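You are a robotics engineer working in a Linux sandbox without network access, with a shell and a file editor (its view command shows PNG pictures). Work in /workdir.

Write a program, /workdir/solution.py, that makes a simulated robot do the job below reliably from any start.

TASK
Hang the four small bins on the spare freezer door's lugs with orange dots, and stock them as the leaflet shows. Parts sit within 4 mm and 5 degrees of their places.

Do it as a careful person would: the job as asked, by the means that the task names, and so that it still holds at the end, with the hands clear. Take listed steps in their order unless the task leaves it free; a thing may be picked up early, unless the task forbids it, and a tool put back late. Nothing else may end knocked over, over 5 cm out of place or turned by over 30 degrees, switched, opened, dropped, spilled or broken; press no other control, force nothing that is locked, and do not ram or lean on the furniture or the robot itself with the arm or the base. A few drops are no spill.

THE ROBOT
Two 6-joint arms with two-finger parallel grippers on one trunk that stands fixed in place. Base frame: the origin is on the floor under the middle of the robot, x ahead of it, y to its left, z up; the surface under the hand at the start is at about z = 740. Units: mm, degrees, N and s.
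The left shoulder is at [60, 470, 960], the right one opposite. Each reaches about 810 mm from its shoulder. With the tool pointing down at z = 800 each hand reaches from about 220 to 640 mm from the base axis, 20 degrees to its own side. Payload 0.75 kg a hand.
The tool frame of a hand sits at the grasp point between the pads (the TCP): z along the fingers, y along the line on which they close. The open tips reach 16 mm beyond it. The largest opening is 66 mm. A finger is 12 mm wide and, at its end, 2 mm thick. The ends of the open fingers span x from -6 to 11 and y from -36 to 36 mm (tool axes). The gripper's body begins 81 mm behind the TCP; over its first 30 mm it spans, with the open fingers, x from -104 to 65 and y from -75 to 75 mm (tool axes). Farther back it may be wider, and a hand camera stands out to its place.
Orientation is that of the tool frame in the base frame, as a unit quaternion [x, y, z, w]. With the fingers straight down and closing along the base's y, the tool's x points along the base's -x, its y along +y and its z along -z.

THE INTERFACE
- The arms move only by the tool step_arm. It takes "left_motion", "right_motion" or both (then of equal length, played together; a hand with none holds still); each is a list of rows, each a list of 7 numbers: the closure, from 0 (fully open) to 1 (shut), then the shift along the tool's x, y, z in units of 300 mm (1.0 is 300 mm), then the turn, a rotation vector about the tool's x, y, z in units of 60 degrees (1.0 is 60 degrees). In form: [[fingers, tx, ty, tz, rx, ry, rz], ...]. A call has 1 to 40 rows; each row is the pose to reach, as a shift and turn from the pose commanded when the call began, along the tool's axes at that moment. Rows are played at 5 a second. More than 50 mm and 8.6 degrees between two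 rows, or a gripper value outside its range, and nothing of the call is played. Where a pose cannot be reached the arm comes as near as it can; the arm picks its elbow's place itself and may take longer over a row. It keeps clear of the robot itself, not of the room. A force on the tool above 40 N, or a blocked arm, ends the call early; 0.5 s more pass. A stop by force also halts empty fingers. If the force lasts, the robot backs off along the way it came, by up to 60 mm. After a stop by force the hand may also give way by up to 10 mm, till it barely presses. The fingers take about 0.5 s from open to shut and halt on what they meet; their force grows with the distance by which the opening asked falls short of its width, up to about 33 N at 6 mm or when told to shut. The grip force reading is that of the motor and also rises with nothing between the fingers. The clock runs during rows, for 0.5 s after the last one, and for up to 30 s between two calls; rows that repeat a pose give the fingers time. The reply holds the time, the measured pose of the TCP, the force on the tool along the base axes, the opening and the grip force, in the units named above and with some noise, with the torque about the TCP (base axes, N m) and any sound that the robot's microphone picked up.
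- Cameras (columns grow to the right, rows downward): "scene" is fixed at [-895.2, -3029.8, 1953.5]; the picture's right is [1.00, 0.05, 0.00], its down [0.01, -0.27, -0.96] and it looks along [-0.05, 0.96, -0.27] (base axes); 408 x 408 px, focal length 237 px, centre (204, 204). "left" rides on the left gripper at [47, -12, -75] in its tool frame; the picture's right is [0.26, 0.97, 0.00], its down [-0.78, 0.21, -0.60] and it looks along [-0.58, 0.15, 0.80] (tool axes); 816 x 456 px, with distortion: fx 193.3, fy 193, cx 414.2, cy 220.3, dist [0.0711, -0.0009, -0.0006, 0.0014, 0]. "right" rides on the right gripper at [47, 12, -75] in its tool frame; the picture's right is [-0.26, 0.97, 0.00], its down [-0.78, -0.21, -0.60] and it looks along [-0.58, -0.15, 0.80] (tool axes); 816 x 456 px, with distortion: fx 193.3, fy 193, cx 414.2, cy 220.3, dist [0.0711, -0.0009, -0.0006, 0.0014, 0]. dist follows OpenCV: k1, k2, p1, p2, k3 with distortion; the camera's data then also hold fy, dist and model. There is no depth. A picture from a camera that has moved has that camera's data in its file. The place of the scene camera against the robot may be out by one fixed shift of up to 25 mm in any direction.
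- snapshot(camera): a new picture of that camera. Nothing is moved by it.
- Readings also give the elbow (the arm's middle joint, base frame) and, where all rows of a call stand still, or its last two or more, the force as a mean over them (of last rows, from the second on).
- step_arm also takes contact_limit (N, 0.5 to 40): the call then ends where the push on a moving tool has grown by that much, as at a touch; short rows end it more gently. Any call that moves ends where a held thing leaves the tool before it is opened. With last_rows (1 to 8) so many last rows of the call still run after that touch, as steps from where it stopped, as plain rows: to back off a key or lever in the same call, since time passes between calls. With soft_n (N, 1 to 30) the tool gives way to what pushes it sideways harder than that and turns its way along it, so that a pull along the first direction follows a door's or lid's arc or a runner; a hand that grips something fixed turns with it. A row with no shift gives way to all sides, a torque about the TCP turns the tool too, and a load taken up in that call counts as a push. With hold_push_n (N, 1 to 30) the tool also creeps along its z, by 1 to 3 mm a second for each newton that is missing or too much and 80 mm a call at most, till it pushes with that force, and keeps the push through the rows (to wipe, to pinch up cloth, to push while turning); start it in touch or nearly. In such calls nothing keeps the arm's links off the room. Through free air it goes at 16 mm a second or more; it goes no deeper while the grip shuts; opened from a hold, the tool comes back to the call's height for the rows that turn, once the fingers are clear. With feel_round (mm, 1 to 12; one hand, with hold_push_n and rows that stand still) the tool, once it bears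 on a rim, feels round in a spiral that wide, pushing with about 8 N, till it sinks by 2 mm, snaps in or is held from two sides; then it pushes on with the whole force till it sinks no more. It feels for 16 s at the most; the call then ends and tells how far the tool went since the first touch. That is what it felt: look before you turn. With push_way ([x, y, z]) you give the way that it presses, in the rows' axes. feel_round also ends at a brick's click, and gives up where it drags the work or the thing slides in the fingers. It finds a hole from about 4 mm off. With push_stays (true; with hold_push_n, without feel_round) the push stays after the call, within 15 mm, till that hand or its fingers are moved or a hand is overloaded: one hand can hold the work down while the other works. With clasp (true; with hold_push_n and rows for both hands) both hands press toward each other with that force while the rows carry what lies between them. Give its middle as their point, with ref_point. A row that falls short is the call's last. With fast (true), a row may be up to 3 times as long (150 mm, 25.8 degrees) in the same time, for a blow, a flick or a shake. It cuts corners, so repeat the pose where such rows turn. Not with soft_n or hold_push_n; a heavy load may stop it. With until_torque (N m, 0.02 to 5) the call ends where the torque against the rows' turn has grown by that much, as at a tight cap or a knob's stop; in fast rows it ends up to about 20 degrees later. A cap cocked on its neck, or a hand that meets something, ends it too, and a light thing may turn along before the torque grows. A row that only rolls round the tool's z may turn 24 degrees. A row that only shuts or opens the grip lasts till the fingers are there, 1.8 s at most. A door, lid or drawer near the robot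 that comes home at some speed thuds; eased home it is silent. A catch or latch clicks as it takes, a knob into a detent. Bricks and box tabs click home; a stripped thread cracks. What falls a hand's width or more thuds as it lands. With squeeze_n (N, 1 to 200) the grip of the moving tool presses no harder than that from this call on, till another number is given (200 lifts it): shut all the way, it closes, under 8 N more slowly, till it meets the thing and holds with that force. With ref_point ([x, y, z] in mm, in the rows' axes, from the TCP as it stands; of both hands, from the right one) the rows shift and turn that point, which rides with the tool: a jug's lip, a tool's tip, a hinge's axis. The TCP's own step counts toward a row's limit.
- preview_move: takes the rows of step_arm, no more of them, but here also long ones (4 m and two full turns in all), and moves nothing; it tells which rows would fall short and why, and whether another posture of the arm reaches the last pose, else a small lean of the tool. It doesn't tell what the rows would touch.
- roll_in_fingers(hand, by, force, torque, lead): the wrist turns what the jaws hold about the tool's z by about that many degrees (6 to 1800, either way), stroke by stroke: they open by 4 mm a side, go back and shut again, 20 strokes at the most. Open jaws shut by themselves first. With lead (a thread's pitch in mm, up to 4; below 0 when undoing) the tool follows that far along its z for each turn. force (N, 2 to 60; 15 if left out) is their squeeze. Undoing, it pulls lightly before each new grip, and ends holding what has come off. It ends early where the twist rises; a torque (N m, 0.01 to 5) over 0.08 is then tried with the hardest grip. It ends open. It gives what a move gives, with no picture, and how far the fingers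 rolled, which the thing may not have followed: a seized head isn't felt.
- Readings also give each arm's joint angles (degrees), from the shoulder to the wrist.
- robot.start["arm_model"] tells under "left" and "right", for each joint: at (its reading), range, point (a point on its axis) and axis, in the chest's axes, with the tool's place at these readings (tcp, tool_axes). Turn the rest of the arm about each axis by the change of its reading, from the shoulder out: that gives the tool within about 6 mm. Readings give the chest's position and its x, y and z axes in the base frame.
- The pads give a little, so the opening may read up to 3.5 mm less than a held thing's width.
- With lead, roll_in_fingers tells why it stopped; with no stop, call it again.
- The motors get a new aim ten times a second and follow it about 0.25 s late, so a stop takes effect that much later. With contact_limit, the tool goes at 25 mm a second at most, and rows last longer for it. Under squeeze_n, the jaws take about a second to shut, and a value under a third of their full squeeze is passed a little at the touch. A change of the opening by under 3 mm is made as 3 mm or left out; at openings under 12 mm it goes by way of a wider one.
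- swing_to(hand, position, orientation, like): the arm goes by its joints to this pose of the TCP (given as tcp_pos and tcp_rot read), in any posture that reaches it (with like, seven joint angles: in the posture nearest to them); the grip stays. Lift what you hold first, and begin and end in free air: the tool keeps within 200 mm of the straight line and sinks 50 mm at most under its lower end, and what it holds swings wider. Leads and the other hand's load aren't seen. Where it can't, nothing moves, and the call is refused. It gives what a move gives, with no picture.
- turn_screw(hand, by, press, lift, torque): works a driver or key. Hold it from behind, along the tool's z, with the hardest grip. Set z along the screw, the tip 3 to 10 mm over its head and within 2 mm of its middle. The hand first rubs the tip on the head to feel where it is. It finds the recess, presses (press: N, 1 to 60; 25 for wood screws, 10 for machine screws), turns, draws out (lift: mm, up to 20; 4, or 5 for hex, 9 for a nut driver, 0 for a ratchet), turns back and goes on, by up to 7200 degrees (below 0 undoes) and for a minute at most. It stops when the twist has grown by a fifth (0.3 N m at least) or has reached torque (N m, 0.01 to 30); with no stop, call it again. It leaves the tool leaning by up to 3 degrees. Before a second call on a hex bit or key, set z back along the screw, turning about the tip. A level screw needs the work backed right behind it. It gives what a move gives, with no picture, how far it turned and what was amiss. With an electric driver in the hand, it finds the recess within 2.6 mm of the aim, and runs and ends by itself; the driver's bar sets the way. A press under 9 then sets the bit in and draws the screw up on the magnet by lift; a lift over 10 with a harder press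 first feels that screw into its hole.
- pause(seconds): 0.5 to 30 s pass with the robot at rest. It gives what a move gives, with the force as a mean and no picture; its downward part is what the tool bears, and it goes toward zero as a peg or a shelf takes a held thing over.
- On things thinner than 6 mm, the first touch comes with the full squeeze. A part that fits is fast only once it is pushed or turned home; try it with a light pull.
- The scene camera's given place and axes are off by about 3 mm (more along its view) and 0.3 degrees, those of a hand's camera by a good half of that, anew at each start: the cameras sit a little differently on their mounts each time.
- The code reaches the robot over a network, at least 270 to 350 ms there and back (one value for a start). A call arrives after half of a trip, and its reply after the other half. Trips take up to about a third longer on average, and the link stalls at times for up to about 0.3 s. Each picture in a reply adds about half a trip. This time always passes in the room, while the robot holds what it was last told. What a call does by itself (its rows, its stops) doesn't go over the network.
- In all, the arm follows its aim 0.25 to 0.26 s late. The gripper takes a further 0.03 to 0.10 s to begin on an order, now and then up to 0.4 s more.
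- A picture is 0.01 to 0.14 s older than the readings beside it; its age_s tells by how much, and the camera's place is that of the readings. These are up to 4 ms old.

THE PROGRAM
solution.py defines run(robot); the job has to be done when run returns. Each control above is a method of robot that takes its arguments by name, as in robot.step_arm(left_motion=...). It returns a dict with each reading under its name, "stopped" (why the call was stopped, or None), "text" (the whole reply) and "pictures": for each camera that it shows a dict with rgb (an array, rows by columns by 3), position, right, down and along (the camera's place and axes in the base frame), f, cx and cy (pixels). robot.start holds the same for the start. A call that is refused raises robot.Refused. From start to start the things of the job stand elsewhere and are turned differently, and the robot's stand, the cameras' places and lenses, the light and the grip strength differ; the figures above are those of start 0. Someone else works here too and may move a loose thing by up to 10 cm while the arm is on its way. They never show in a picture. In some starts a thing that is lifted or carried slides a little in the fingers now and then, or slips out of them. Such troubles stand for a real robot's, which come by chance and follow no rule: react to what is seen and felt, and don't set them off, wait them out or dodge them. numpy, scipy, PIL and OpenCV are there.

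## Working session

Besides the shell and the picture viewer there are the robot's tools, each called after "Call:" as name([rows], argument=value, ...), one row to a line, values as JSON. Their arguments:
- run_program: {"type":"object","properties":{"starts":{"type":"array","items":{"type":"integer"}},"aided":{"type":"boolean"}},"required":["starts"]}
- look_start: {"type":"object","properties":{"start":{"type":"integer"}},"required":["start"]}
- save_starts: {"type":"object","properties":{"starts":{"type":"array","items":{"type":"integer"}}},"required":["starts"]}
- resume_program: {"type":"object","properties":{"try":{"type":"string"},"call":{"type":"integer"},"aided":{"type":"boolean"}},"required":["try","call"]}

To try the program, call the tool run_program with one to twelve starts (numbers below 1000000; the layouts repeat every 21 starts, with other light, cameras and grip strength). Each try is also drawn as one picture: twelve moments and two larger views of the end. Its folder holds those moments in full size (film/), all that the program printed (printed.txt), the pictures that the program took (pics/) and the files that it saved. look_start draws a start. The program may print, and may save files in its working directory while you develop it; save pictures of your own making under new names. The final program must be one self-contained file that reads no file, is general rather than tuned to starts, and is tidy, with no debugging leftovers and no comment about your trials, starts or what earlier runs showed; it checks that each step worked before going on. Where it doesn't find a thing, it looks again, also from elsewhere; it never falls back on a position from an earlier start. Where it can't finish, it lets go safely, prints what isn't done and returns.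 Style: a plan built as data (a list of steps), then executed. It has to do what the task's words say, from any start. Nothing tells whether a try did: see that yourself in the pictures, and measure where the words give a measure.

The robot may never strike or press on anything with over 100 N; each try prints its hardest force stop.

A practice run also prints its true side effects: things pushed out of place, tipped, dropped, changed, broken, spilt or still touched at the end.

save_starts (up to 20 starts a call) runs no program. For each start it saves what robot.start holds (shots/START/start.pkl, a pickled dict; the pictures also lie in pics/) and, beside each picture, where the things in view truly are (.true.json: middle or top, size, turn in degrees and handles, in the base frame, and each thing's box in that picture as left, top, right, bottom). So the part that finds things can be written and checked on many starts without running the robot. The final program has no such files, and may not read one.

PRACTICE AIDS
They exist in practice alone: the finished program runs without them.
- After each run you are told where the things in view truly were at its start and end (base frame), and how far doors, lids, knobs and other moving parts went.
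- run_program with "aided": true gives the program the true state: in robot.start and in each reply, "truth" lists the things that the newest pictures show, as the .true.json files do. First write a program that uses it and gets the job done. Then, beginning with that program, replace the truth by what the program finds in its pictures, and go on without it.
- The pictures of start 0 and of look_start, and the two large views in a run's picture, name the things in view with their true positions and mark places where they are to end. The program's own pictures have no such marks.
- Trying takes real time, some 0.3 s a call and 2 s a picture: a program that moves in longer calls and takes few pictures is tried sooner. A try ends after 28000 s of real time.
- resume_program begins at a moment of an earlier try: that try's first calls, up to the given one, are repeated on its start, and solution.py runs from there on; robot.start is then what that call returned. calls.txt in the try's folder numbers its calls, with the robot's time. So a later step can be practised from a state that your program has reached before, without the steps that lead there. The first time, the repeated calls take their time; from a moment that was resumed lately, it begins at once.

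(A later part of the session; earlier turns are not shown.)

```bash
cd /workdir; sed -n 286,346p src/i_job.py; cat src/h_grasp.py
```

```text
            views.append(arm.look())
        spread, least = (ON_DOOR, FAINT) if thing.step else (ON_TABLE, PLAIN)
        if self.measure(arm, thing, spread, views, least) > 8:
            raise Trouble(f"the {thing.shape.name} has moved")
        arm.settle(thing.pose @ grasp.pose @ BACK_OFF, tolerance=2)
        arm.glide(thing.pose @ grasp.pose)
        if thing.shape is not BIN:
            self.glance(arm, thing, AT_FINGERS)
        arm.settle(thing.pose @ grasp.pose, heights=0.7)
        arm.grip(0, thing.shape.squeeze, rows=7)
        if not arm.grips(thing.shape):
            raise Trouble(f"the fingers missed the {thing.shape.name}")
        if thing.shape is BIN:
            self.measure(arm, thing, AT_FINGERS)
        arm.held, arm.hold = thing, inv(arm.tool) @ thing.pose @ grasp.pose @ inv(grasp.lifted)
        if not thing.step:
            thing.home = thing.pose
        arm.load = -thing.shape.weight * UP
        arm.withdraw(shift(0, 0, lift) @ arm.tool, 6)
        self.measure(arm, thing, IN_HAND[thing.shape])

    def way_for(self, arm, ways):
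        """The best of the ways for the thing as it now sits in the hand."""
        _, way = self.best_way(arm, self.obstacles(arm), arm.hold, arm.grasp.going, ways)
        if not way:
            raise Trouble(f"the {arm.held.shape.name} sits badly in the fingers")
        return way

    def carry(self, arm, ways):
        """Bring the held thing to the start of a way, and return that way."""
        arm.rise(self.obstacles(arm))
        for _ in range(3):
            way = self.way_for(arm, ways)
            arm.travel(way.poses[0] @ inv(arm.hold), self.obstacles(arm))
            if self.measure(arm, arm.held, IN_HAND[arm.held.shape]) < 3:
                return way
        raise Trouble(f"the {arm.held.shape.name} keeps sliding in the fingers")

    def steer(self, arm, pose, tolerance=1.0, speed=8):
        """Bring the held thing to a pose."""
        goal = pose @ inv(arm.hold)
        arm.glide(goal, speed=speed)
        arm.settle(goal, arm.hold[:3, 3], tolerance)

    def set_down(self, arm, way, ways=()):
        """Aim the held thing just over the floor and lower it, again and again until it lands well; let it go."""
        thing, offset = arm.held, -0.5 * UP
        ways = [other for other in ways if abs(heading_of(inv(other.poses[-1]) @ way.poses[-1])) < 1]
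        for pose in way.poses[1:-2]:
            self.steer(arm, pose, 1.8)
        for count in range(6):
            arm.load = -thing.shape.weight * UP
            self.steer(arm, way.poses[-2], 1.5)
            if thing.step:
                if self.glance(arm, thing, IN_HAND[thing.shape]) > 1.5:
                    way = self.way_for(arm, ways)
                self.steer(arm, way.poses[-2], 0.9)
            arm.glide(shift(offset) @ way.poses[-1] @ inv(arm.hold), speed=4, free=False)
            arm.bear(0 * UP)
            if thing.step:
                self.glance(arm, thing, IN_HAND[thing.shape])
from g_arm import *

# ------------------------------------------------------------------ grasps

# The tool's pose on a thing as it is taken and once it is lifted, the openings to come and to go with,
# and how much room (mm) another grasp may have more before it is preferred.
Grasp = collections.namedtuple("Grasp", "pose lifted coming going cost")
# The poses through which a thing goes, where it comes to rest when let go, and the cost of that way.
Way = collections.namedtuple("Way", "poses rest cost")

BACK_OFF = shift(0, 0, -50)
LEAVING = np.array([shift(0, 0, -12), shift(0, 0, -25), BACK_OFF])
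FINGERTIPS = np.vstack([apply(pose, spaced(a, b, 0.5, ends=True))
                        for pose in finger_poses(0) for a, b, _, _ in FINGER[0].edges()])
BIN_DEPTH = 1.5       # of a hung bin's origin in the door
HOOK_HEIGHT = 44.0    # of the lugs' middle over a hung bin's underside
FLOOR = 5.0           # of the goods over that underside
RAISED = 21.5         # from where it hangs, a bin's hooks pass between the lugs
DROOP = 1.0           # degrees by which a bin hangs from its one wall
MOST_COCK = 15        # degrees between a pack and the fingers that a shallow grip keeps
RIM = (-35.9, 53.5)   # the inner side and the top of the front rim, from the middle of a bin's floor
SLOPE = 1.5           # degrees by which the floor of a hung bin falls toward its front
LEAN = 2.0            # mm by which a can's middle comes forward on that floor
SKID = 0.7            # mm that a pack skids inward as it stands up, for each degree of tilt beyond 13
HOVER = 8.0           # mm over the floor at which fine aim is taken


def bin_grasps(pitches):
    """By a side wall, between the hook and the front rim. The flatter the hand, the less deep its bite."""
    for side, pitch, roll in itertools.product((1, -1), pitches, (0, 180)):
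        back, front = np.interp(pitch, (40, 55), (-0.5, 4)), np.interp(pitch, (40, 55), (-30, -30 if roll else -33))
        tool = aim((0, side * 86.8, 80), 0, pitch, roll)
        tool = shift(back - apply(tool, FINGER[0].corners)[:, 0].max(), 0, 0) @ tool
        while tool[2, 3] > 57 and FINGER[0].gap(apply(inv(tool), (front, 0, 60)) * [1, 0, 1] + [0, 6, 0]) > 1:
            tool = shift(0, 0, -0.25) @ tool
        drooped = shift(tool[:3, 3]) @ turn("x", -DROOP * side) @ shift(-tool[:3, 3]) @ tool
        bite = BIN.size[2] - apply(tool, FINGERTIPS)[:, 2].min()
        yield Grasp(tool, drooped, 24, 12.5, 0.15 * abs(pitch - 35) + 0.3 * max(13 - bite, 0) ** 2 + 1.5 * (roll == 0))


def can_grasps():
    """Near the top: only the thin ends of the fingers fit between the cans in a bin."""
    for height, pitch, roll in itertools.product((76, 85, 93), range(0, 75, 5), (0, 180)):
        tool = aim((0, 0, height), 0, pitch, roll) @ shift(-3.5, 0, -9)
        yield Grasp(tool, tool, FULL_OPENING, 56, 0.02 * pitch + 1.5 * (roll > 0) + 0.012 * (height - 76) ** 2)


def pack_grip(shape, cock, bite, lean, offset, roll):
    """Tool pose and width across a pack's thin side, cocked by so many degrees, the far pad biting so deep.

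    A cocked hand leans back from the pack, which the arms need to reach the door. The shallower
    the bite, the more of that lean the grip keeps.
    """
    depth, _, height = shape.size
    turned = turn("y", 180 - cock) @ turn("x", lean) @ turn("z", roll)
    lowest = min(apply(turned, [(-2, 0, 16), (9, 0, 16)]), key=lambda corner: corner[2])
    below = depth * np.tan(np.radians(cock)) + bite
    across = turn("y", -cock)[:3, 0]
    width = across @ [depth, 0, below]
    return shift([-depth / 2, offset, height - below] + across * width / 2 - lowest) @ turned, width


def pack_grasps(shape, bites, offsets=(0,), step=5):
    leans = np.arange(-60, 61, step)
    for (cock, bite), lean, offset, roll in itertools.product(bites, leans, offsets, (90, -90)):
        tool, width = pack_grip(shape, cock, bite, lean, offset, roll)
        lifted, _ = pack_grip(shape, min(cock, MOST_COCK), bite, lean, offset, roll)
        yield Grasp(tool, lifted, min(width + 20, FULL_OPENING), shape.size[0] + 16,
                    0.02 * abs(lean) + 0.12 * abs(offset) + 30 / bite - 1 + max(cock - MOST_COCK, 0))


# Grasps for carrying a thing to the door, for passing it to another spot of the table, and for a bin that hangs.
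CARRYING = {BIN: list(bin_grasps((35, 40, 45, 50, 52.5, 55, 57.5, 60, 65))), CAN: list(can_grasps()),
            CARTON: list(pack_grasps(CARTON, [(15, 8)], (-10, -5, 0, 5, 10), 2.5)),
            BOX: list(pack_grasps(BOX, [(12, 10)], step=2.5))}
PASSING_BITES = [(0, 28), (0, 15), (15, 8), (25, 8)]
PASSING = {BIN: list(bin_grasps(range(15, 65, 5))), CAN: CARRYING[CAN],
           CARTON: list(pack_grasps(CARTON, PASSING_BITES, step=10)),
           BOX: list(pack_grasps(BOX, PASSING_BITES, step=10))}
UNHOOKING = {BIN: [grasp._replace(coming=grasp.going) for grasp in CARRYING[BIN]]}


def twins(shape, pose):
    """The poses at which a shape looks as it does at this one."""
    return pose @ turn("z", np.arange(0, 360, shape.symmetry or 5))


def ways_in(shape, place, setbacks):
    """Ways into a place on the door.

    A pack goes in tilted and stands up when it is let go. A steep one lands too deep, and a carton is hard to
    draw back from there, so it goes in steeply only after setbacks.
    """
    if shape is BIN:
        stations = ((-50, RAISED), (-24, RAISED), (0, RAISED), (0, 0))
        return [Way([place @ shift(x, 0, z) for x, z in stations], place, 0)]
    if shape is CAN:
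        stations = ((-60, 104), (0, 104), (0, 62), (0, HOVER), (0, 0))
        return [Way([place @ shift(x + LEAN, 0, z) @ twin for x, z in stations], place, 0)
                for twin in twins(CAN, np.eye(4))]
    ways, half = [], shape.size[0] / 2
    for tilt in range(11, np.clip(16 + 2 * setbacks, 18 if shape is CARTON else 22, 22)):
        best = -half - SKID * (tilt - 13)
        edge = max(best, RIM[0] + 0.7 + RIM[1] * np.tan(np.radians(tilt)))
        excess = edge - best
        stations = ((RIM[0] - 33, RIM[1] + 18, tilt + 8), (RIM[0] + 11, RIM[1] + 11, tilt + 8),
                    (RIM[0] + 4 + (RIM[1] - 24) * np.tan(np.radians(tilt + 6)), 24, tilt + 6),
                    (edge + 1, HOVER, tilt + 1.5), (edge, 0, tilt))
        ways.append(Way([place @ shift(x, 0, z) @ turn("y", -angle) @ shift(half, 0, 0) for x, z, angle in stations],
                        place @ shift(excess, 0, 0),
                        0.15 * tilt + 0.5 * max(tilt - 13, 0) + excess * min(excess, 3)))
    return ways


def ways_down(shape, pose):
    return [Way([twin @ shift(0, 0, z) for z in (30, HOVER, 0)], twin, 0) for twin in twins(shape, pose)]


def shoves(toward, depth):
    """Tool poses, with costs, at which shut fingertips that reach so deep under the origin bear on it from one side."""
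    for heading, pitch, roll in itertools.product(range(-50, 51, 10), range(25, 75, 5), (0, 90, 180, -90)):
        tool = aim((0, 0, 0), heading, pitch, roll)
        points = apply(tool, FINGERTIPS)
        lowest = points[points[:, 2].argmin()]
        below = points[points[:, 2] < lowest[2] + depth]
        touch = below[(below @ toward).argmax()]
        lead = (touch - lowest) @ toward
        if lead < 2.9 * depth and lowest @ tool[:3, 2] > 15:
            touch = np.r_[touch[:2], lowest[2] + depth] + max(4.5 - lead, 0) * toward
            yield shift(-touch) @ tool, 0.05 * pitch + 0.03 * abs(heading) + 1.5 * (lead / depth) ** 2 + (roll != 180)


def presses(way):
    """Tool poses, with costs, at which the pads' ends bear on a top to draw it along a way.

    A flatter finger would slip, and one nearer to the middle would tip the thing.
    """
    for heading, pitch, behind in itertools.product(range(-50, 51, 10), (25, 30, 35, 40), (12, 8, 4)):
        tool = aim(-behind * way, heading, pitch, 180) @ shift(2, 0, -16)
        yield tool, 0.2 * max(pitch - 30, 0) + 1.5 * (12 - behind)
```

```bash
cd /workdir; cat src/c_shape.py src/f_fit.py; cat dev/spy.py dev/full.py dev/base.py dev/fin.py; ls runs | tail -30
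```

```text
from b_solid import *

# ------------------------------------------------------------------ things

BLUE, ORANGE, YELLOW, GREEN, PURPLE, GREY = range(6)


def edge_marks(solid, tint, along=None):
    """Marks on a solid's edges: point, direction, two face normals, outward way and tint."""
    return [np.r_[point, unit(b - a), first, second, first + second, tint]
            for a, b, first, second in solid.edges()
            if along is None or abs(unit(b - a) @ unit(along)) > 0.99
            for point in spaced(a, b, 4)]


def print_marks(a, b, normal, outward, tint):
    """Marks on the border of a colour printed on a face."""
    return [np.r_[point, unit(np.subtract(b, a)), normal, 0, 0, 0, outward, tint]
            for point in spaced(a, b, 4)]


def patches(xs, ys, zs, normal, tint, sign=1):
    """Spots of known colour: point, normal, tint, and whether they have it (1) or lack it (-1)."""
    return [np.r_[point, normal, tint, sign] for point in itertools.product(xs, ys, zs)]


class Shape:
    """A kind of thing. Its origin is under its middle; x points into the door when in place."""

    def __init__(self, name, size, weight, tint, heart, symmetry, solids, marks, coat, width, squeeze, give=0.0):
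        self.name, self.size, self.tint, self.symmetry = name, np.array(size, float), tint, symmetry
        self.solids, self.marks, self.coat = solids, np.array(marks), np.array(coat)
        self.weight = weight    # N
        self.heart = heart    # a point that shows the tint from most sides
        self.skin = np.vstack([solid.skin(14) for solid in solids])
        self.middle = shift(0, 0, size[2] / 2)
        self.width = width    # the least and the greatest opening of fingers that hold it
        self.squeeze = squeeze    # the grip (N) that it bears, which makes it thinner by give (mm)
        self.gripped = copy.copy(self)
        self.gripped.marks = self.marks * np.r_[1 - give / size[0], np.ones(15)]

    def apart(self, a, b):
        """How far two poses of this shape differ: the larger of mm between the middles, and degrees."""
        move = inv(a @ self.middle) @ b @ self.middle
        period = self.symmetry or 1e-3
        return max(norm(move[:3, 3]), tilt_of(move), abs((heading_of(move) + period / 2) % period - period / 2))


def bin_shape():
    corner = [(-30.5 - 8.3 * np.sin(a), 79 + 8.3 * np.cos(a), 56.7) for a in np.linspace(0, np.pi / 2, 4)]
    half = np.array([(-11, 87.3, 56.7)] + corner)
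    rim = np.vstack([half, half[::-1] * [1, -1, 1]])
    marks, coat = [], []
    for a, b in zip(rim, rim[1:]):
        marks += edge_marks(Solid((rod(a, b, 2.85).corners - a) * [1, 1, 1.11] + a), BLUE, along=b - a)
        coat += [np.r_[point, 0, 0, 0, BLUE, 1] for point in spaced(a, b, 12) if norm(b - a) > 8]
    walls = [block((-40, 42), (-88, 88), (0, 3)), block((-42, -36), (-90, 90), (0, 60)),
             block((39, 42), (-88, 88), (0, 60))]
    for side in (1, -1):
        ys = (side * 88, side * 96.5)
        marks += edge_marks(block((5, 30), ys, (49, 54)), BLUE)
        marks += edge_marks(block((23, 30), ys, (37, 49)), BLUE, along=np.array([0, 0, 1]))
        coat += patches((9, 17, 26), [side * 92], [52], (0, 0, 0), BLUE)
        coat += patches((-3, 37), [side * 87], [56.7], (0, 0, 0), BLUE, -1)
        walls += [block((-40, 42), (side * 85, side * 88), (0, 60)), block((5, 30), ys, (49, 54))]
    coat += patches((-52, -25), (-60, -20, 20, 60), [56.7], (0, 0, 0), BLUE, -1)
    return Shape("bin", (84, 193, 60), 1.0, BLUE, (-38.8, 0, 56.7), 360, walls, marks, coat, (1.2, 8), 200)


def can_shape():
    label = rod((0, 0, 37), (0, 0, 87.3), 26, 40)
    marks, coat = edge_marks(label, ORANGE, along=np.array([0, 0, 1])), []
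    for a, b, first, second in label.edges():
        if abs(a[2] - b[2]) < 1:
            side, cap = sorted((first, second), key=lambda normal: abs(normal[2]))
            marks += print_marks(a, b, side, cap, ORANGE)
            if cap[2] > 0:
                marks += print_marks(*(np.array([a, b]) * [0.965, 0.965, 0] + [0, 0, 97.8]), cap, side, GREY)
    for angle in np.radians(np.arange(0, 360, 30)):
        x, y = np.cos(angle), np.sin(angle)
        coat += patches([26 * x], [26 * y], (46, 74, 82), (x, y, 0), ORANGE)
        coat += patches([18 * x], [18 * y], [98], (0, 0, 1), ORANGE, -1)
    body = rod((0, 0, 0), (0, 0, 98), 26.3, 16)
    return Shape("can", (52, 52, 98), 2.0, ORANGE, (0, 0, 62), 0, [body], marks, coat, (42, 55), 24)


def pack_shape(name, size, weight, tint, band=None):
    x, y, z = size[0] / 2, size[1] / 2, size[2]
    body = block((-x, x), (-y, y), (0, z))
    xs, ys = np.linspace(4 - x, x - 4, 3), np.linspace(4 - y, y - 4, 6)
    marks = edge_marks(block((0.35 - x, x - 0.35), (0.35 - y, y - 0.35), (1, z - 0.8)), tint)
    coat = patches(xs, ys, [z], (0, 0, 1), tint)
    for side in (1, -1):
        coat += patches(xs, [side * y], (25, z - 35, z - 8), (0, side, 0), tint)
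        if band:
            coat += patches([side * x], ys, (20, band - 8), (side, 0, 0), tint)
            coat += patches([side * x], ys[[0, -1]], (band + 4, z - 4), (side, 0, 0), GREEN)
            for height, way in ((band, -1), (z - 0.9, 1)):
                marks += print_marks((side * x, -y, height), (side * x, y, height), (side, 0, 0),
                                     (-0.01 * side, 0, way), GREEN)
        else:
            coat += patches([side * x], ys, [z - 5], (side, 0, 0), tint)
    return Shape(name, size, weight, tint, (0, 0, 50), 180, [body], marks, coat, (2 * x - 8, 2 * x + 14), 15, 2.4)


BIN, CAN = bin_shape(), can_shape()
CARTON = pack_shape("carton", (42, 76, 92), 2.0, YELLOW, band=64.3)
BOX = pack_shape("box", (46, 158, 98), 5.0, PURPLE)

# The door, in its own frame (see DOT_SITES).
COLUMNS = (107.5, -107.5)    # the middles between the ribs, left and right
LUG_HEIGHTS = 95.0 + 45.0 * np.arange(8)
DOOR_BODY = ([block((44, 90), (-240, 240), (0, 482))]
             + [block((0, 44), ys, (0, 482)) for ys in ((-224, -206), (-9, 9), (206, 224))])
DOOR_PARTS = ([block((14, 44), (-224, 224), (458, 482)), block((30, 44), (-224, 224), (0, 50))]
              + [block((-56, 174), ys, (0, 24)) for ys in ((-216, -170), (170, 216))]
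              + [block((10, 23), ys, (z - 5, z + 5)) for z in LUG_HEIGHTS
                 for ys in ((-206, -197.5), (-17.5, 17.5), (197.5, 206))])


class Thing:
    """One bin, can, carton or box, and where it was last seen."""

    def __init__(self, shape, pose):
        self.shape, self.pose = shape, pose
        self.home = pose    # where it last stood on the table
        self.step = None    # the step that has put it on the door
        self.seen = True    # whether it has been seen since a hand last moved it
        self.nudges, self.slack = 0, 1.0    # how often it was nudged, and how far (mm) it trails a fingertip

    @property
    def solids(self):
        return [solid.moved(self.pose) for solid in self.shape.solids]
from e_cal import *

# ---------------------------------------------------------------- finding

GRAZING = 0.25    # a face seen more obliquely than this cosine mirrors the room


def edges_near(shape, pose, pivot, view, solids, spread):
    """Compare a shape's outline with a picture.

    For each mark in view: how its pixel moves across the edge with the pose, how sure its place is,
    the offsets of the picture's edges near it, how likely each is the mark's, and the mark's weight.
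    """
    marks = shape.marks
    sight = unit(apply(inv(pose), view.pose[:3, 3]) - marks[:, :3])
    first, second = (sight * marks[:, 6:9]).sum(axis=1), (sight * marks[:, 9:12]).sum(axis=1)
    printed = ~marks[:, 9:12].any(axis=1)
    sharp = (marks[:, 6:9] * marks[:, 9:12]).sum(axis=1) < 0.5
    first, second = first > GRAZING * sharp, second > GRAZING * sharp
    crease = sharp & first & second
    shown = np.where(printed, first, crease | (first != second))
    shown[shown] = view.shows(apply(pose, marks[shown, :3]), solids)
    marks, crease = marks[shown], crease[shown]

    points = apply(pose, marks[:, :3])
    pixels, ahead, outside = view.project(np.array(
        [points] + [apply(pose, marks[:, :3] + 0.5 * marks[:, way]) for way in (np.s_[3:6], np.s_[12:15])]))
    normals = unit(ahead - pixels) @ [[0, 1], [-1, 0]]
    normals *= np.sign((normals * (outside - pixels)).sum(axis=1, keepdims=True))
    nudges = np.array([pivot @ twist(0.1 * step) @ inv(pivot) for step in np.eye(6)])
    rates = 10 * ((view.project(apply(nudges, points)) - pixels) * normals).sum(axis=2).T
    blur = np.hypot(norm(rates * spread, axis=1), 0.6).clip(max=16)

    reach = int(2.5 * blur.max(initial=0)) + 4
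    steps = np.arange(-reach, reach + 1.0)
    line = pixels[:, None] + steps[:, None] * normals[:, None]
    colours, tint = view.colours(line), view.tint(marks[:, 15], line)
    change = norm(colours[:, 2:] - colours[:, :-2], axis=2)
    before, peak, after = change[:, :-2], change[:, 1:-1], change[:, 2:]
    offsets = steps[2:-2] + 0.5 * (after - before) / np.maximum(2 * peak - before - after, 1e-6)
    inner, outer = np.maximum(tint[:, :-4], tint[:, 1:-3]), tint[:, 4:]
    clear = sample(view.clear, line) > 0.7
    likely = (ramp(peak / (colours[:, 2:-2].max(axis=2) + 0.1), 0.025, 0.2) * np.sqrt(inner)
              * np.where(crease[:, None], outer, 1 - np.where(marks[:, 15:] == GREY, 0, 0.75) * outer)
              * (peak > before) * (peak >= after) * clear[:, :-4] * clear[:, 4:])
    weights = (4 * norm(ahead - pixels, axis=1)).clip(max=1) * np.where(crease, 0.5, 1)
    return rates, blur, offsets.clip(-reach, reach), likely, weights


class Fit:
    """The pose at which a shape lies best on the edges in some pictures.

    The spread tells how far the first guess may be off, as shifts and turns in the pivot's frame.
    """

    def __init__(self, shape, guess, views, spread, solids=(), pivot=None):
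        start = guess @ shape.middle if pivot is None else pivot
        spread, state, local = np.array(spread, float), np.zeros(6), inv(start) @ guess
        for scale in 1, 0.8, 0.6, 0.4, 0.25, 0.15, 0.08, 0.04, 0, 0:
            pivot = start @ twist(state)
            firmness, pull = np.diag(spread ** -2), -state / spread ** 2
            agreed = self.seen = 0.0
            for view in views:
                rates, blur, offsets, likely, weights = edges_near(
                    shape, pivot @ local, pivot, view, solids, scale * spread)
                shares = likely * np.exp(-0.5 * (offsets / blur[:, None]) ** 2)
                total = shares.sum(axis=1)
                trust = 0.3 * weights / (total + 0.15) / blur ** 2
                firmness = firmness + rates.T @ (rates * (trust * total)[:, None])
                pull = pull + rates.T @ (trust * (shares * offsets).sum(axis=1))
                agreed += weights @ (likely * (abs(offsets) < 1.2)).sum(axis=1).clip(max=0.3) / 0.3
                self.seen += weights.sum()
            state = state + np.linalg.solve(firmness, pull)
        self.pose = start @ twist(state) @ local
        self.edges = agreed / (self.seen + 3)
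        self.colour = support(shape, self.pose[None], views, solids)[0]


def support(shape, poses, views, solids=()):
    """For each pose, how well the pictures show the shape's colours there, up to 1."""
    coat = shape.coat
    points = apply(poses, coat[:, :3]).swapaxes(0, 1)
    normals = (coat[:, 3:6] @ poses[:, :3, :3].swapaxes(1, 2)).swapaxes(0, 1)
    sums, counts = np.zeros((2,) + points.shape[:2])
    for view in views:
        facing = (normals * unit(view.pose[:3, 3] - points)).sum(axis=2)
        shown = view.shows(points, solids) * np.where(normals.any(axis=2), ramp(facing, 0.1, 0.5), 1)
        sums += shown * view.tint(coat[:, 6], view.project(points))
        counts += shown
    has, lacks = coat[:, 7] > 0, coat[:, 7] < 0
    return (sums[has].sum(axis=0) / (counts[has].sum(axis=0) + 2)
            - sums[lacks].sum(axis=0) / (counts[lacks].sum(axis=0) + 2))


def best_views(views, points, solids, count=7):
    """The views that show most of the points, and from nearest."""
    worth = [np.sum(view.shows(points, solids) / norm(points - view.pose[:3, 3], axis=1)) for view in views]
    return [views[k] for k in np.argsort(worth)[-count:]]


def guesses(shape, views, solids, count):
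    """Poses at which the shape, standing on the table among the solids, may be."""
    hearts = np.array(list(itertools.product(range(320, 720, 4), range(-420, 660, 4), [TABLE + 3 + shape.heart[2]])))
    shown = np.array([view.shows(hearts, solids) for view in views])
    tinted = np.array([sample(view.tints[shape.tint], view.project(hearts)) for view in views])
    votes = (tinted * shown).sum(axis=0) / (shown.sum(axis=0) + 0.5)
    turns = turn("z", np.arange(0, shape.symmetry or 1, 6 if shape is BIN else 15)) @ shift(-np.array(shape.heart))
    hearts = hearts[np.argsort(-votes)[:min(40000 // len(turns), (votes > 0.15).sum())]]
    if not len(hearts):
        return []
    poses = (np.array([shift(heart) for heart in hearts])[:, None] @ turns).reshape(-1, 4, 4)
    values, cells = np.zeros(len(poses)), (poses[:, :2, 3] // 120) @ [1, 100]
    for cell in np.unique(cells):
        part = poses[cells == cell]
        values[cells == cell] = support(shape, part, best_views(views, part[::20, :3, 3] + [0, 0, 50], solids))
    found = []
    while len(found) < count and values.max() > 0.2:
        found.append(poses[values.argmax()])
        values[norm(poses[:, :3, 3] - found[-1][:3, 3], axis=1) < 25] = 0
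    return found
import traceback,builtins
LOGF=open('log.txt','w')
def print(*a): builtins.print(*a,file=LOGF,flush=True)
LIMIT=3000; PEEK=True; MEAS=[]; SNAPS=[]
class Spy:
    def __init__(s,r): s.r=r; s.start=r.start; s.Refused=r.Refused; s.truth=r.start.get('truth'); s.t=0; s.n=0; s.pic=None; s.prev=None
    job=None; told=set()
    def watch(s,truth):
        if not s.job or not truth or not s.job.things: return
        held=[a.held for a in s.job.arms if a.held]
        for t in true_things(truth):
            c=np.array(t.raw['centre'])+GAUGE; ds=[norm(apply(u.pose,u.shape.middle[:3,3])-c) for u in s.job.things if u.shape is t.shape]+[norm(apply(a.tool@a.hold,a.held.shape.middle[:3,3])-c) for a in s.job.arms if a.held]
            if ds and min(ds)>9 and s.job.door is not None and (key:=tuple(c//3)) not in s.told and not s.told.add(key): print('   WATCH',s.n,t.shape.name,c-GAUGE,t.raw['yaw'],t.raw['tilt'],f'{min(ds):.0f}')
    def __getattr__(s,k):
        f=getattr(s.r,k)
        def call(**kw):
            if s.t>LIMIT: raise TimeoutError
            x=f(**kw); s.t=x.get('t',s.t); s.n+=1
            if k=='snapshot': s.truth=x.get('truth'); s.pic=x['pictures'][kw['camera']]; SNAPS.append(dict(n=s.n,hand=kw['camera'],pic=packpic(s.pic),truth=s.truth,reply={a:b for a,b in x.items() if a not in('pictures','truth')},prev=s.prev))
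            else: s.prev={a:b for a,b in x.items() if a not in('pictures','truth')}
            if k=='snapshot': s.watch(x.get('truth'))
            if x.get('stopped'): print('   STOP',k,x['stopped'])
            snd=[l for l in x.get('text','').split('\n') if not l.startswith(('t:','left_','right_','chest','taken','left joints allow','right joints allow'))]
            if snd: print('   TEXT',s.n,snd)
            return x
        return call
GAUGE=np.zeros(3)
def terr(truth,thing):
    ts=[t for t in true_things(truth) if t.shape is thing.shape]
    if not ts: return None,'unseen'
    m=apply(thing.pose,thing.shape.middle[:3,3])-GAUGE; t=min(ts,key=lambda t:norm(np.array(t.raw['centre'])-m)); r=t.raw
    sym=thing.shape.symmetry; dy=((heading_of(thing.pose)-r['yaw']-90+sym/2)%sym-sym/2) if sym else 0
    return t,f"true{np.array(r['centre'],float)} yaw{(r['yaw']+180)%180-90:.0f} tilt{r['tilt']}/{r['foot_top_z'][1]-r['foot_top_z'][0]-thing.shape.size[2]:.0f} err{m-r['centre']} dyaw{dy:.1f} tilt{tilt_of(thing.pose):.1f}"
def caldict(a): return {k:v for k,v in a.calibration.__dict__.items() if k!='placed'}
def packpic(p): return dict(p,rgb=cv2.imencode('.png',p['rgb'])[1])
def instrument(spy):
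    f0=Fit.__init__; FITS=[]
    def finit(self,*a,**k): f0(self,*a,**k); FITS[:]=FITS[-1:]+[self]
    Fit.__init__=finit
    m0=Job.measure
    def measure(self,arm,thing,spread,*a,**k):
        import sys
        tag=sys._getframe(1+(sys._getframe(1).f_code.co_name=='glance')).f_code.co_name+('-nb' if 'least' in k else ''); guess=arm.tool@arm.hold if thing is arm.held else thing.pose; fit=None
        try:
            r=m0(self,arm,thing,spread,*a,**k); fit=[f for f in FITS if f.pose is thing.pose][0]; return r
        finally:
            print(f' {spy.n} {tag}',terr(spy.truth,thing)[1],f'e{fit.edges:.2f} c{fit.colour:.2f} n{fit.seen:.0f}' if fit else 'FAILED',f'op{arm.opening}',f'd{r:.1f}' if fit else '')
            MEAS.append(dict(n=spy.n,tag=tag,hand=arm.hand,opening=arm.opening,pic=SNAPS[-1]['pic'],truth=spy.truth,shape=thing.shape.name,guess=guess,pose=thing.pose,held=thing is arm.held,spread=spread,cal=caldict(arm),door=self.door,others=[(t.shape.name,t.pose) for t in self.things if t is not thing]))
    Job.measure=measure
    s0=Arm.settle
    def settle(self,goal,*a,**k):
        n=spy.n; r=s0(self,goal,*a,**k)
        if spy.n-n>2 or r>1.5: print(f'   settle {spy.n-n} tries miss {r:.1f}',self.tool[:3,3]-goal[:3,3],'bias',self.bias)
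        return r
    Arm.settle=settle
    t0=Arm.route
    def route(self,goal,solids,margin):
        t=time.time(); p=t0(self,goal,solids,margin)
        if p is None or margin<24 or time.time()-t>2: print(f'   route m{margin}',None if p is None else len(p),f'{time.time()-t:.1f}s')
        return p
    Arm.route=route
    p0=Job.pick
    def pick(self,m,*a,**k):
        g=m.grasp.pose; print(f'  move {m.arm.hand} v{m.value:.1f} from{(m.pose[:3,3]-GAUGE)[:2].round()} hd{heading_of(m.pose):.0f} tcp{g[:3,3].round()} z{g[:3,2].round(2)} x{g[:3,0].round(1)}'); return p0(self,m,*a,**k)
    Job.pick=pick
    n0=Job.find
    def find(self,views):
        dd=[x['centre'] for s in SNAPS for x in s['truth'] or [] if x['name']=='spare freezer door']
        if dd and not GAUGE.any(): GAUGE[:]=self.door[:3,3]-[dd[0][0]-59,dd[0][1],740]; print('gauge',GAUGE,'door',dd[0],'levels',self.levels.tolist())
        t=time.time(); n0(self,views); print(' find',len(views),'views',len(self.things),f'things {time.time()-t:.0f}s')
        seen={tuple(x['centre']):x for s in SNAPS[-len(views):] for x in s['truth'] or [] if x['name'] in NAMES}
        for th in self.things:
            if not th.step:
                u,txt=terr(list(seen.values()),th)
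                if u is None or th.shape.apart(th.pose,shift(GAUGE)@u.pose)>2: print('   ',th.shape.name,txt)
    Job.find=find
    g0=Arm.grip
    def grip(self,opening,*a,**k):
        import sys
        th=self.held; pk=PEEK and th and th.step and th.shape is not BIN and sys._getframe(1).f_code.co_name=='let_go'
        def show(tag): sn=spy.snapshot(camera=self.hand); u=Thing(th.shape,self.tool@self.hold); print('   ',tag,terr(sn['truth'],u)[1],f'j3 {self.joints[2]:.0f}')
        if pk: show('down')
        g0(self,opening,*a,**k)
        if pk: show('open')
    Arm.grip=grip
    q0=Job.perform
    def perform(self,step):
        n=spy.n
        if self.error(step)[0]>=9: print('#',step.words,f't{spy.t:.0f} call{spy.n}')
        q0(self,step)
        if spy.n>n: STATES[spy.n]=freeze(self)
    Job.perform=perform
    j0=Job.__init__
    def init(self,*a): j0(self,*a); spy.job=self
    Job.__init__=init
STATES={}
def freeze(job):
    return pickle.dumps(dict(gauge=GAUGE,door=job.door,levels=job.levels,span=job.span,grounds=[(g.corners,h) for g,h in job.grounds],things=[(t.shape.name,t.pose,t.home,PLAN.index(t.step) if t.step else None) for t in job.things],
      arms=[({k:v for k,v in a.__dict__.items() if k in('joints','opening','closure','command','bias','drag','read_tool')},caldict(a)) for a in job.arms]))
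def thaw(spy,run,call):
    d=pickle.loads(pickle.load(open(f'/workdir/runs/{run}/states.pkl','rb'))[call]); SH={s.name:s for s in (BIN,CAN,CARTON,BOX)}
    spy.start=dict(pickle.load(open('/workdir/shots/0/start.pkl','rb'))); job=Job(spy,PLAN); spy.n=call; GAUGE[:]=d['gauge']
    job.grounds=[(Solid(c),h) for c,h in d.get('grounds',[])]
    for k in 'door','levels','span': setattr(job,k,d[k])
    for n,p,h,s in d['things']: t=Thing(SH[n],p); t.home=h; t.step=None if s is None else PLAN[s]; job.things.append(t)
    for a,(x,c) in zip(job.arms,d['arms']): a.__dict__.update(x); a.calibration.__dict__.update(c); a.calibration.adopt(a.calibration.values)
    if not job.grounds:
        th=job.things; job.things=[Thing(t.shape,t.home) for t in th]
        st=pickle.load(open(f'/workdir/runs/{run}/snaps.pkl','rb'))[0]; job.things=true_things(st['truth'])
        for t in job.things: t.pose=shift(GAUGE)@t.pose
        job.note_grounds(); job.things=th
    job.sure=True; return job
def dump(spy):
    pickle.dump(MEAS,open('meas.pkl','wb')); pickle.dump(STATES,open('states.pkl','wb'))
    pickle.dump((dict(spy.r.start,pictures={h:packpic(p) for h,p in spy.r.start['pictures'].items()}),SNAPS),open('snaps.pkl','wb'))
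def known_job(robot):
    spy=Spy(robot); instrument(spy); job=Job(spy,PLAN); arms,job.door,s=known(spy); job.arms=list(arms.values()); spy.job=job; job.levels=np.array([[0,4],[1,5]])
    job.things=true_things(robot.start['truth']); ys=np.concatenate([apply(t.pose,t.shape.skin)[:,1] for t in job.things]); job.span=ys.min(),ys.max(); job.sure=True; job.note_grounds()
    return spy,job
_e0=Arm.easiest
_d0=Arm.draw
def _draw(self,move,press,pull):
    a=apply(self.tool,TIPS); n=self.robot.n; _d0(self,move,press,pull); print('   draw',move,f'press{press:.0f} calls{self.robot.n-n} made',apply(self.tool,TIPS)-a)
Arm.draw=_draw
def _easy(self,runs,costs,solids,opening,least,*a,**k):
    import sys
    r=_e0(self,runs,costs,solids,opening,least,*a,**k)
    if opening==0 and r[1] is not None: print('  shove',self.hand,f'v{r[0]:.1f} cost{costs[r[1]]:.1f} z',runs[r[1],0,:3,2].round(2),'x',runs[r[1],0,:3,0].round(1),'stroke',runs[r[1],1,:3,3]-runs[r[1],0,:3,3])
    return r
Arm.easiest=_easy
real_run=run
def run(robot):
    spy=Spy(robot); instrument(spy)
    try: real_run(spy)
    except Exception: builtins.print(traceback.format_exc()[-300:]); print(traceback.format_exc())
    print('end t',spy.t,'door',None if spy.job.door is None else spy.job.door[:3,3],spy.job.levels.tolist(),[round(spy.job.error(s)[0],1) for s in PLAN]); dump(spy)
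import pickle,time
np.set_printoptions(suppress=True,precision=1,linewidth=170)
def known(robot):
    arms={h:Arm(robot,h) for h in ('left','right')}
    for s in (0,2,3,6,10,12,15,19):
        st,cv=pickle.load(open('/workdir/dev/calv.pkl','rb'))[s]
        if np.allclose(st,robot.start['left_tcp_pos'],atol=1.0):
            for h,a in arms.items(): a.calibration.adopt(cv[h][0]); a.calibration.white=cv[h][1]
            return arms,shift(626,166 if s==10 else 116,740),s
    raise SystemExit('unknown start')
NAMES={'small door bin':BIN,'peach nectar can':CAN,'lemon ice carton':CARTON,'freeze pop box':BOX}
def true_things(truth):
    out=[]
    for t in truth or []:
        if t['name'] in NAMES:
            sh=NAMES[t['name']]; th=Thing(sh,shift(t['centre'])@turn('z',t['yaw']+90)@shift(0,0,-sh.size[2]/2)); th.raw=t; out.append(th)
    return out
def peek(robot,a,shape,near,tag=''):
    sn=robot.snapshot(camera=a.hand); LOG.append((tag,a.hand,a.opening,sn['pictures'][a.hand],sn['truth']))
    ts=[t for t in true_things(sn['truth']) if t.shape is shape]
    if not ts: print(tag,'unseen'); return None
    t=min(ts,key=lambda t:norm(t.pose[:3,3]-near[:3,3])); r=t.raw
    print(tag,r['centre'],r['yaw'],r['tilt'],{k:v for k,v in r.items() if k not in('name','centre','yaw','tilt','size','foot_top_z')},'want',apply(near,shape.middle[:3,3]),'open',a.opening); return t
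LOG=[]
def cocked(shape,al,be,off,flip,extra=8):
    d,w,H=shape.size; h=d*np.tan(np.radians(al))+extra; op=d*np.cos(np.radians(al))+h*np.sin(np.radians(al))
    R=turn('y',180-al)@turn('x',be)@turn('z',flip); c=turn('y',-al)[:3,0]
    return shift(np.array([-d/2,off,H-h])+c*op/2-16*R[:3,2])@R,op
DOOR=DOOR_BODY+DOOR_PARTS
# final true places from the last snapshots that showed each thing on the door
import sys,glob,pickle,numpy as np
np.set_printoptions(suppress=True,precision=1,linewidth=200)
N={'small door bin':'bin','peach nectar can':'can','lemon ice carton':'carton','freeze pop box':'box'}
for run in sorted(r for a in sys.argv[1:] for r in glob.glob(f'../runs/{a}*')):
    st,S=pickle.load(open(run+'/snaps.pkl','rb'))
    dy=[x['centre'][1] for s in S for x in s['truth'] or [] if x['name']=='spare freezer door'][0]-116
    T=[('bin',223.5,822),('bin',8.5,867),('can',280.5,845),('can',223.5,845),('can',166.5,845),('carton',50.5,887),('carton',-33.5,887),('bin',223.5,1002),('bin',8.5,1047),('box',223.5,1025)]
    got={}
    for s in S:
        for x in s['truth'] or []:
            c=np.array(x['centre'])-[0,dy,0] if x['name'] in N else None
            for k,(n,y,z) in enumerate(T):
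                if c is not None and N[x['name']]==n and abs(c[0]-628)<15 and abs(c[1]-y)<15 and abs(c[2]-z)<6: got[k]=c-[628.4 if n!='bin' else 627.5,y,z]
    out=[]
    for k,(n,y,z) in enumerate(T):
        if k not in got: out.append('  --  '); continue
        e=got[k][:2]
        if n=='bin': out.append(f'[{e[0]:+.0f} {e[1]:+.1f}]'); continue
        b=got[{'can':0,'carton':1,'box':7}[n]][:2]
        r=e+[1.8,0]-b*[0,1]
        out.append(f'({e[0]:+.1f} {e[1]:+.1f} a{np.hypot(*e):.1f} r{np.hypot(*r):.1f})')
    print(run.split('start')[1].rjust(3),*out)
048_start0
049_start32
049_start33
049_start34
049_start35
049_start36
049_start37
049_start39
049_start40
049_start43
049_start45
049_start46
049_start47
050_start20
050_start42
050_start44
050_start48
050_start49
050_start50
050_start51
050_start52
050_start53
050_start54
050_start55
050_start56
051_start20
051_start49
051_start50
051_start52
053_start49
```

```bash
cd /workdir; sed -n 268,290p src/i_job.py; ls runs/050_start50 runs/051_start50 runs/053_start49; cat runs/050_start50/printed.txt; cat dev/un.py; cat dev/st3.py
```

```text
                    best, worth, chosen = move, both, down
                poses = [pose for pose in poses if thing.shape.apart(pose, later.pose) > 50]
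        if best is NO_MOVE:
            raise Trouble(f"no arm can bring a {things[0].shape.name} to its place")
        return best, chosen

    # ---- handling

    def pick(self, move, lift):
        """Look at the thing, grasp it, lift it by so many mm and see how it sits in the fingers."""
        arm, thing, grasp = move.arm, move.thing, move.grasp
        self.take_turn(arm)
        thing.pose, arm.grasp = move.pose, grasp
        arm.grip(grasp.coming)
        start, views = thing.pose @ grasp.pose @ BACK_OFF, []
        level = thing.shape is BIN and grasp.pose[2, 0] < 0    # a camera level with the rim sees little of its depth
        for height in (45, 0) if level and self.is_free(arm, shift(0, 0, 45) @ start) else (0,):
            arm.travel(shift(0, 0, height) @ start, self.obstacles(arm))
            views.append(arm.look())
        spread, least = (ON_DOOR, FAINT) if thing.step else (ON_TABLE, PLAIN)
        if self.measure(arm, thing, spread, views, least) > 8:
            raise Trouble(f"the {thing.shape.name} has moved")
        arm.settle(thing.pose @ grasp.pose @ BACK_OFF, tolerance=2)
runs/050_start50:
calls.txt
film
film.png
pics
printed.txt
solution.py

runs/051_start50:
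calls.txt
film
film.png
log.txt
meas.pkl
pics
printed.txt
snaps.pkl
solution.py
states.pkl

runs/053_start49:
calls.txt
film
film.png
pics
printed.txt
solution.py
start.pkl
To stand the right carton in the lower right bin: the carton is not where it should be.
To stand the right carton in the lower right bin: no fingertip reaches the carton.
To stand the right carton in the lower right bin: no fingertip reaches the carton.
To stand the right carton in the lower right bin: no fingertip reaches the carton.
To stand the right carton in the lower right bin: no fingertip reaches the carton.
To stand the right carton in the lower right bin: no fingertip reaches the carton.
All bins are hung and stocked.
# offline access to an unaided run
import sys,json,glob,pickle,os
sys.path.insert(0,'/workdir/src')
from i_job import *
np.set_printoptions(suppress=True,precision=1,linewidth=170)
def pic(run,n):
    f=[f for f in glob.glob(f'/workdir/runs/{run}/pics/{n:03d}_*.png') if 'scene' not in f][0]; return readpic(f)
def readpic(f):
    p={k:(np.array(v) if isinstance(v,list) else v) for k,v in json.load(open(f[:-3]+'json')).items()}
    p['rgb']=cv2.imread(f)[...,::-1].copy(); p['hand']=f[:-4].split('_')[-1]; return p
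class Rb: Refused=KeyError
def loadrun(run):
    s=int(run.split('start')[1]); r=Rb(); r.start=pickle.load(open(f'/workdir/shots/{s}/start.pkl','rb')); job=Job(r,PLAN)
    fs=sorted(f for f in glob.glob(f'/workdir/runs/{run}/pics/*.png') if '/000_' not in f)
    hands=[f[:-4].split('_')[-1] for f in fs]; a=hands.index('right'); b=hands.index('left',a)
    views=[]
    for arm,part in zip(job.arms,(fs[:a],fs[a:min(b,a+13)])):
        vs=[View(readpic(f),arm.calibration,0.) for f in part]; views+=vs
        job.door,job.levels=arm.calibration.settle(vs,job.door)
    job.views=views; return job
def view(job,run,n,opening):
    p=pic(run,n); arm=job.arms[p['hand']=='right']; return View(p,arm.calibration,opening)
def overlay(v,items,scale=1):
    im=cv2.resize(v.image[...,::-1].copy(),None,fx=scale,fy=scale)
    for shape,pose,col in items:
        for p in v.project(apply(pose,shape.marks[:,:3])):
            if abs(p).max()<2000: cv2.circle(im,tuple(int(round(x)) for x in (p+0.5)*scale-0.5),1,col,-1)
    return im
from st1 import *
T={'left can':280,'middle can':223.5,'right can':167,'left carton':50.5,'right carton':-33.5,'box':223.5}
def which(r):
    x,y,z=r['true']
    if x<605: return None
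    for k,v in T.items():
        if abs(y-v)<15 and abs(z-{'n':845,'x':1025}.get(k[-1],0) if 'carton' not in k else z-887)<4: return k
N=collections.defaultdict(list); last={}; P=collections.defaultdict(list)
for i,r in enumerate(R):
    k=which(r)
    if not k: continue
    if r['tag'] in('check','check-nb','reach_for','inspect') and r['d']<90:
        P[k,r['tag']].append(r['err'][:2]); last[r['run'],k]=r
    if r['tag']=='reach_for':
        nxt=[q for q in R[i+1:i+14] if q['tag']=='check' and q['run']==r['run']]
        if nxt: N[k].append((r['run'],r['true'][:2]-[627.5,T[k]],nxt[0]['true'][:2]-[627.5,T[k]],any(q['tag']=='shove' for q in R[i+1:i+2]),r['err'][:2],nxt[0]['err'][:2]))
for k,v in sorted(P.items()): print(k,len(v),np.mean(v,0),np.std(v,0),np.abs(v).max(0))
for k,v in N.items():
    print(k,len(v))
    for x in v:
        if np.hypot(*x[1])<4: print('  ',x[0],'shove' if x[3] else 'drag ',x[1],'->',x[2],f'{np.hypot(*x[1]):.1f}->{np.hypot(*x[2]):.1f}',x[4],x[5])
# opening changes in hang
d=[(round(b['op']-a['op'],1),b['run'],b['n']) for a,b in zip(R,R[1:]) if b['tag']=='hang']; print(sorted(d)[-12:])
```

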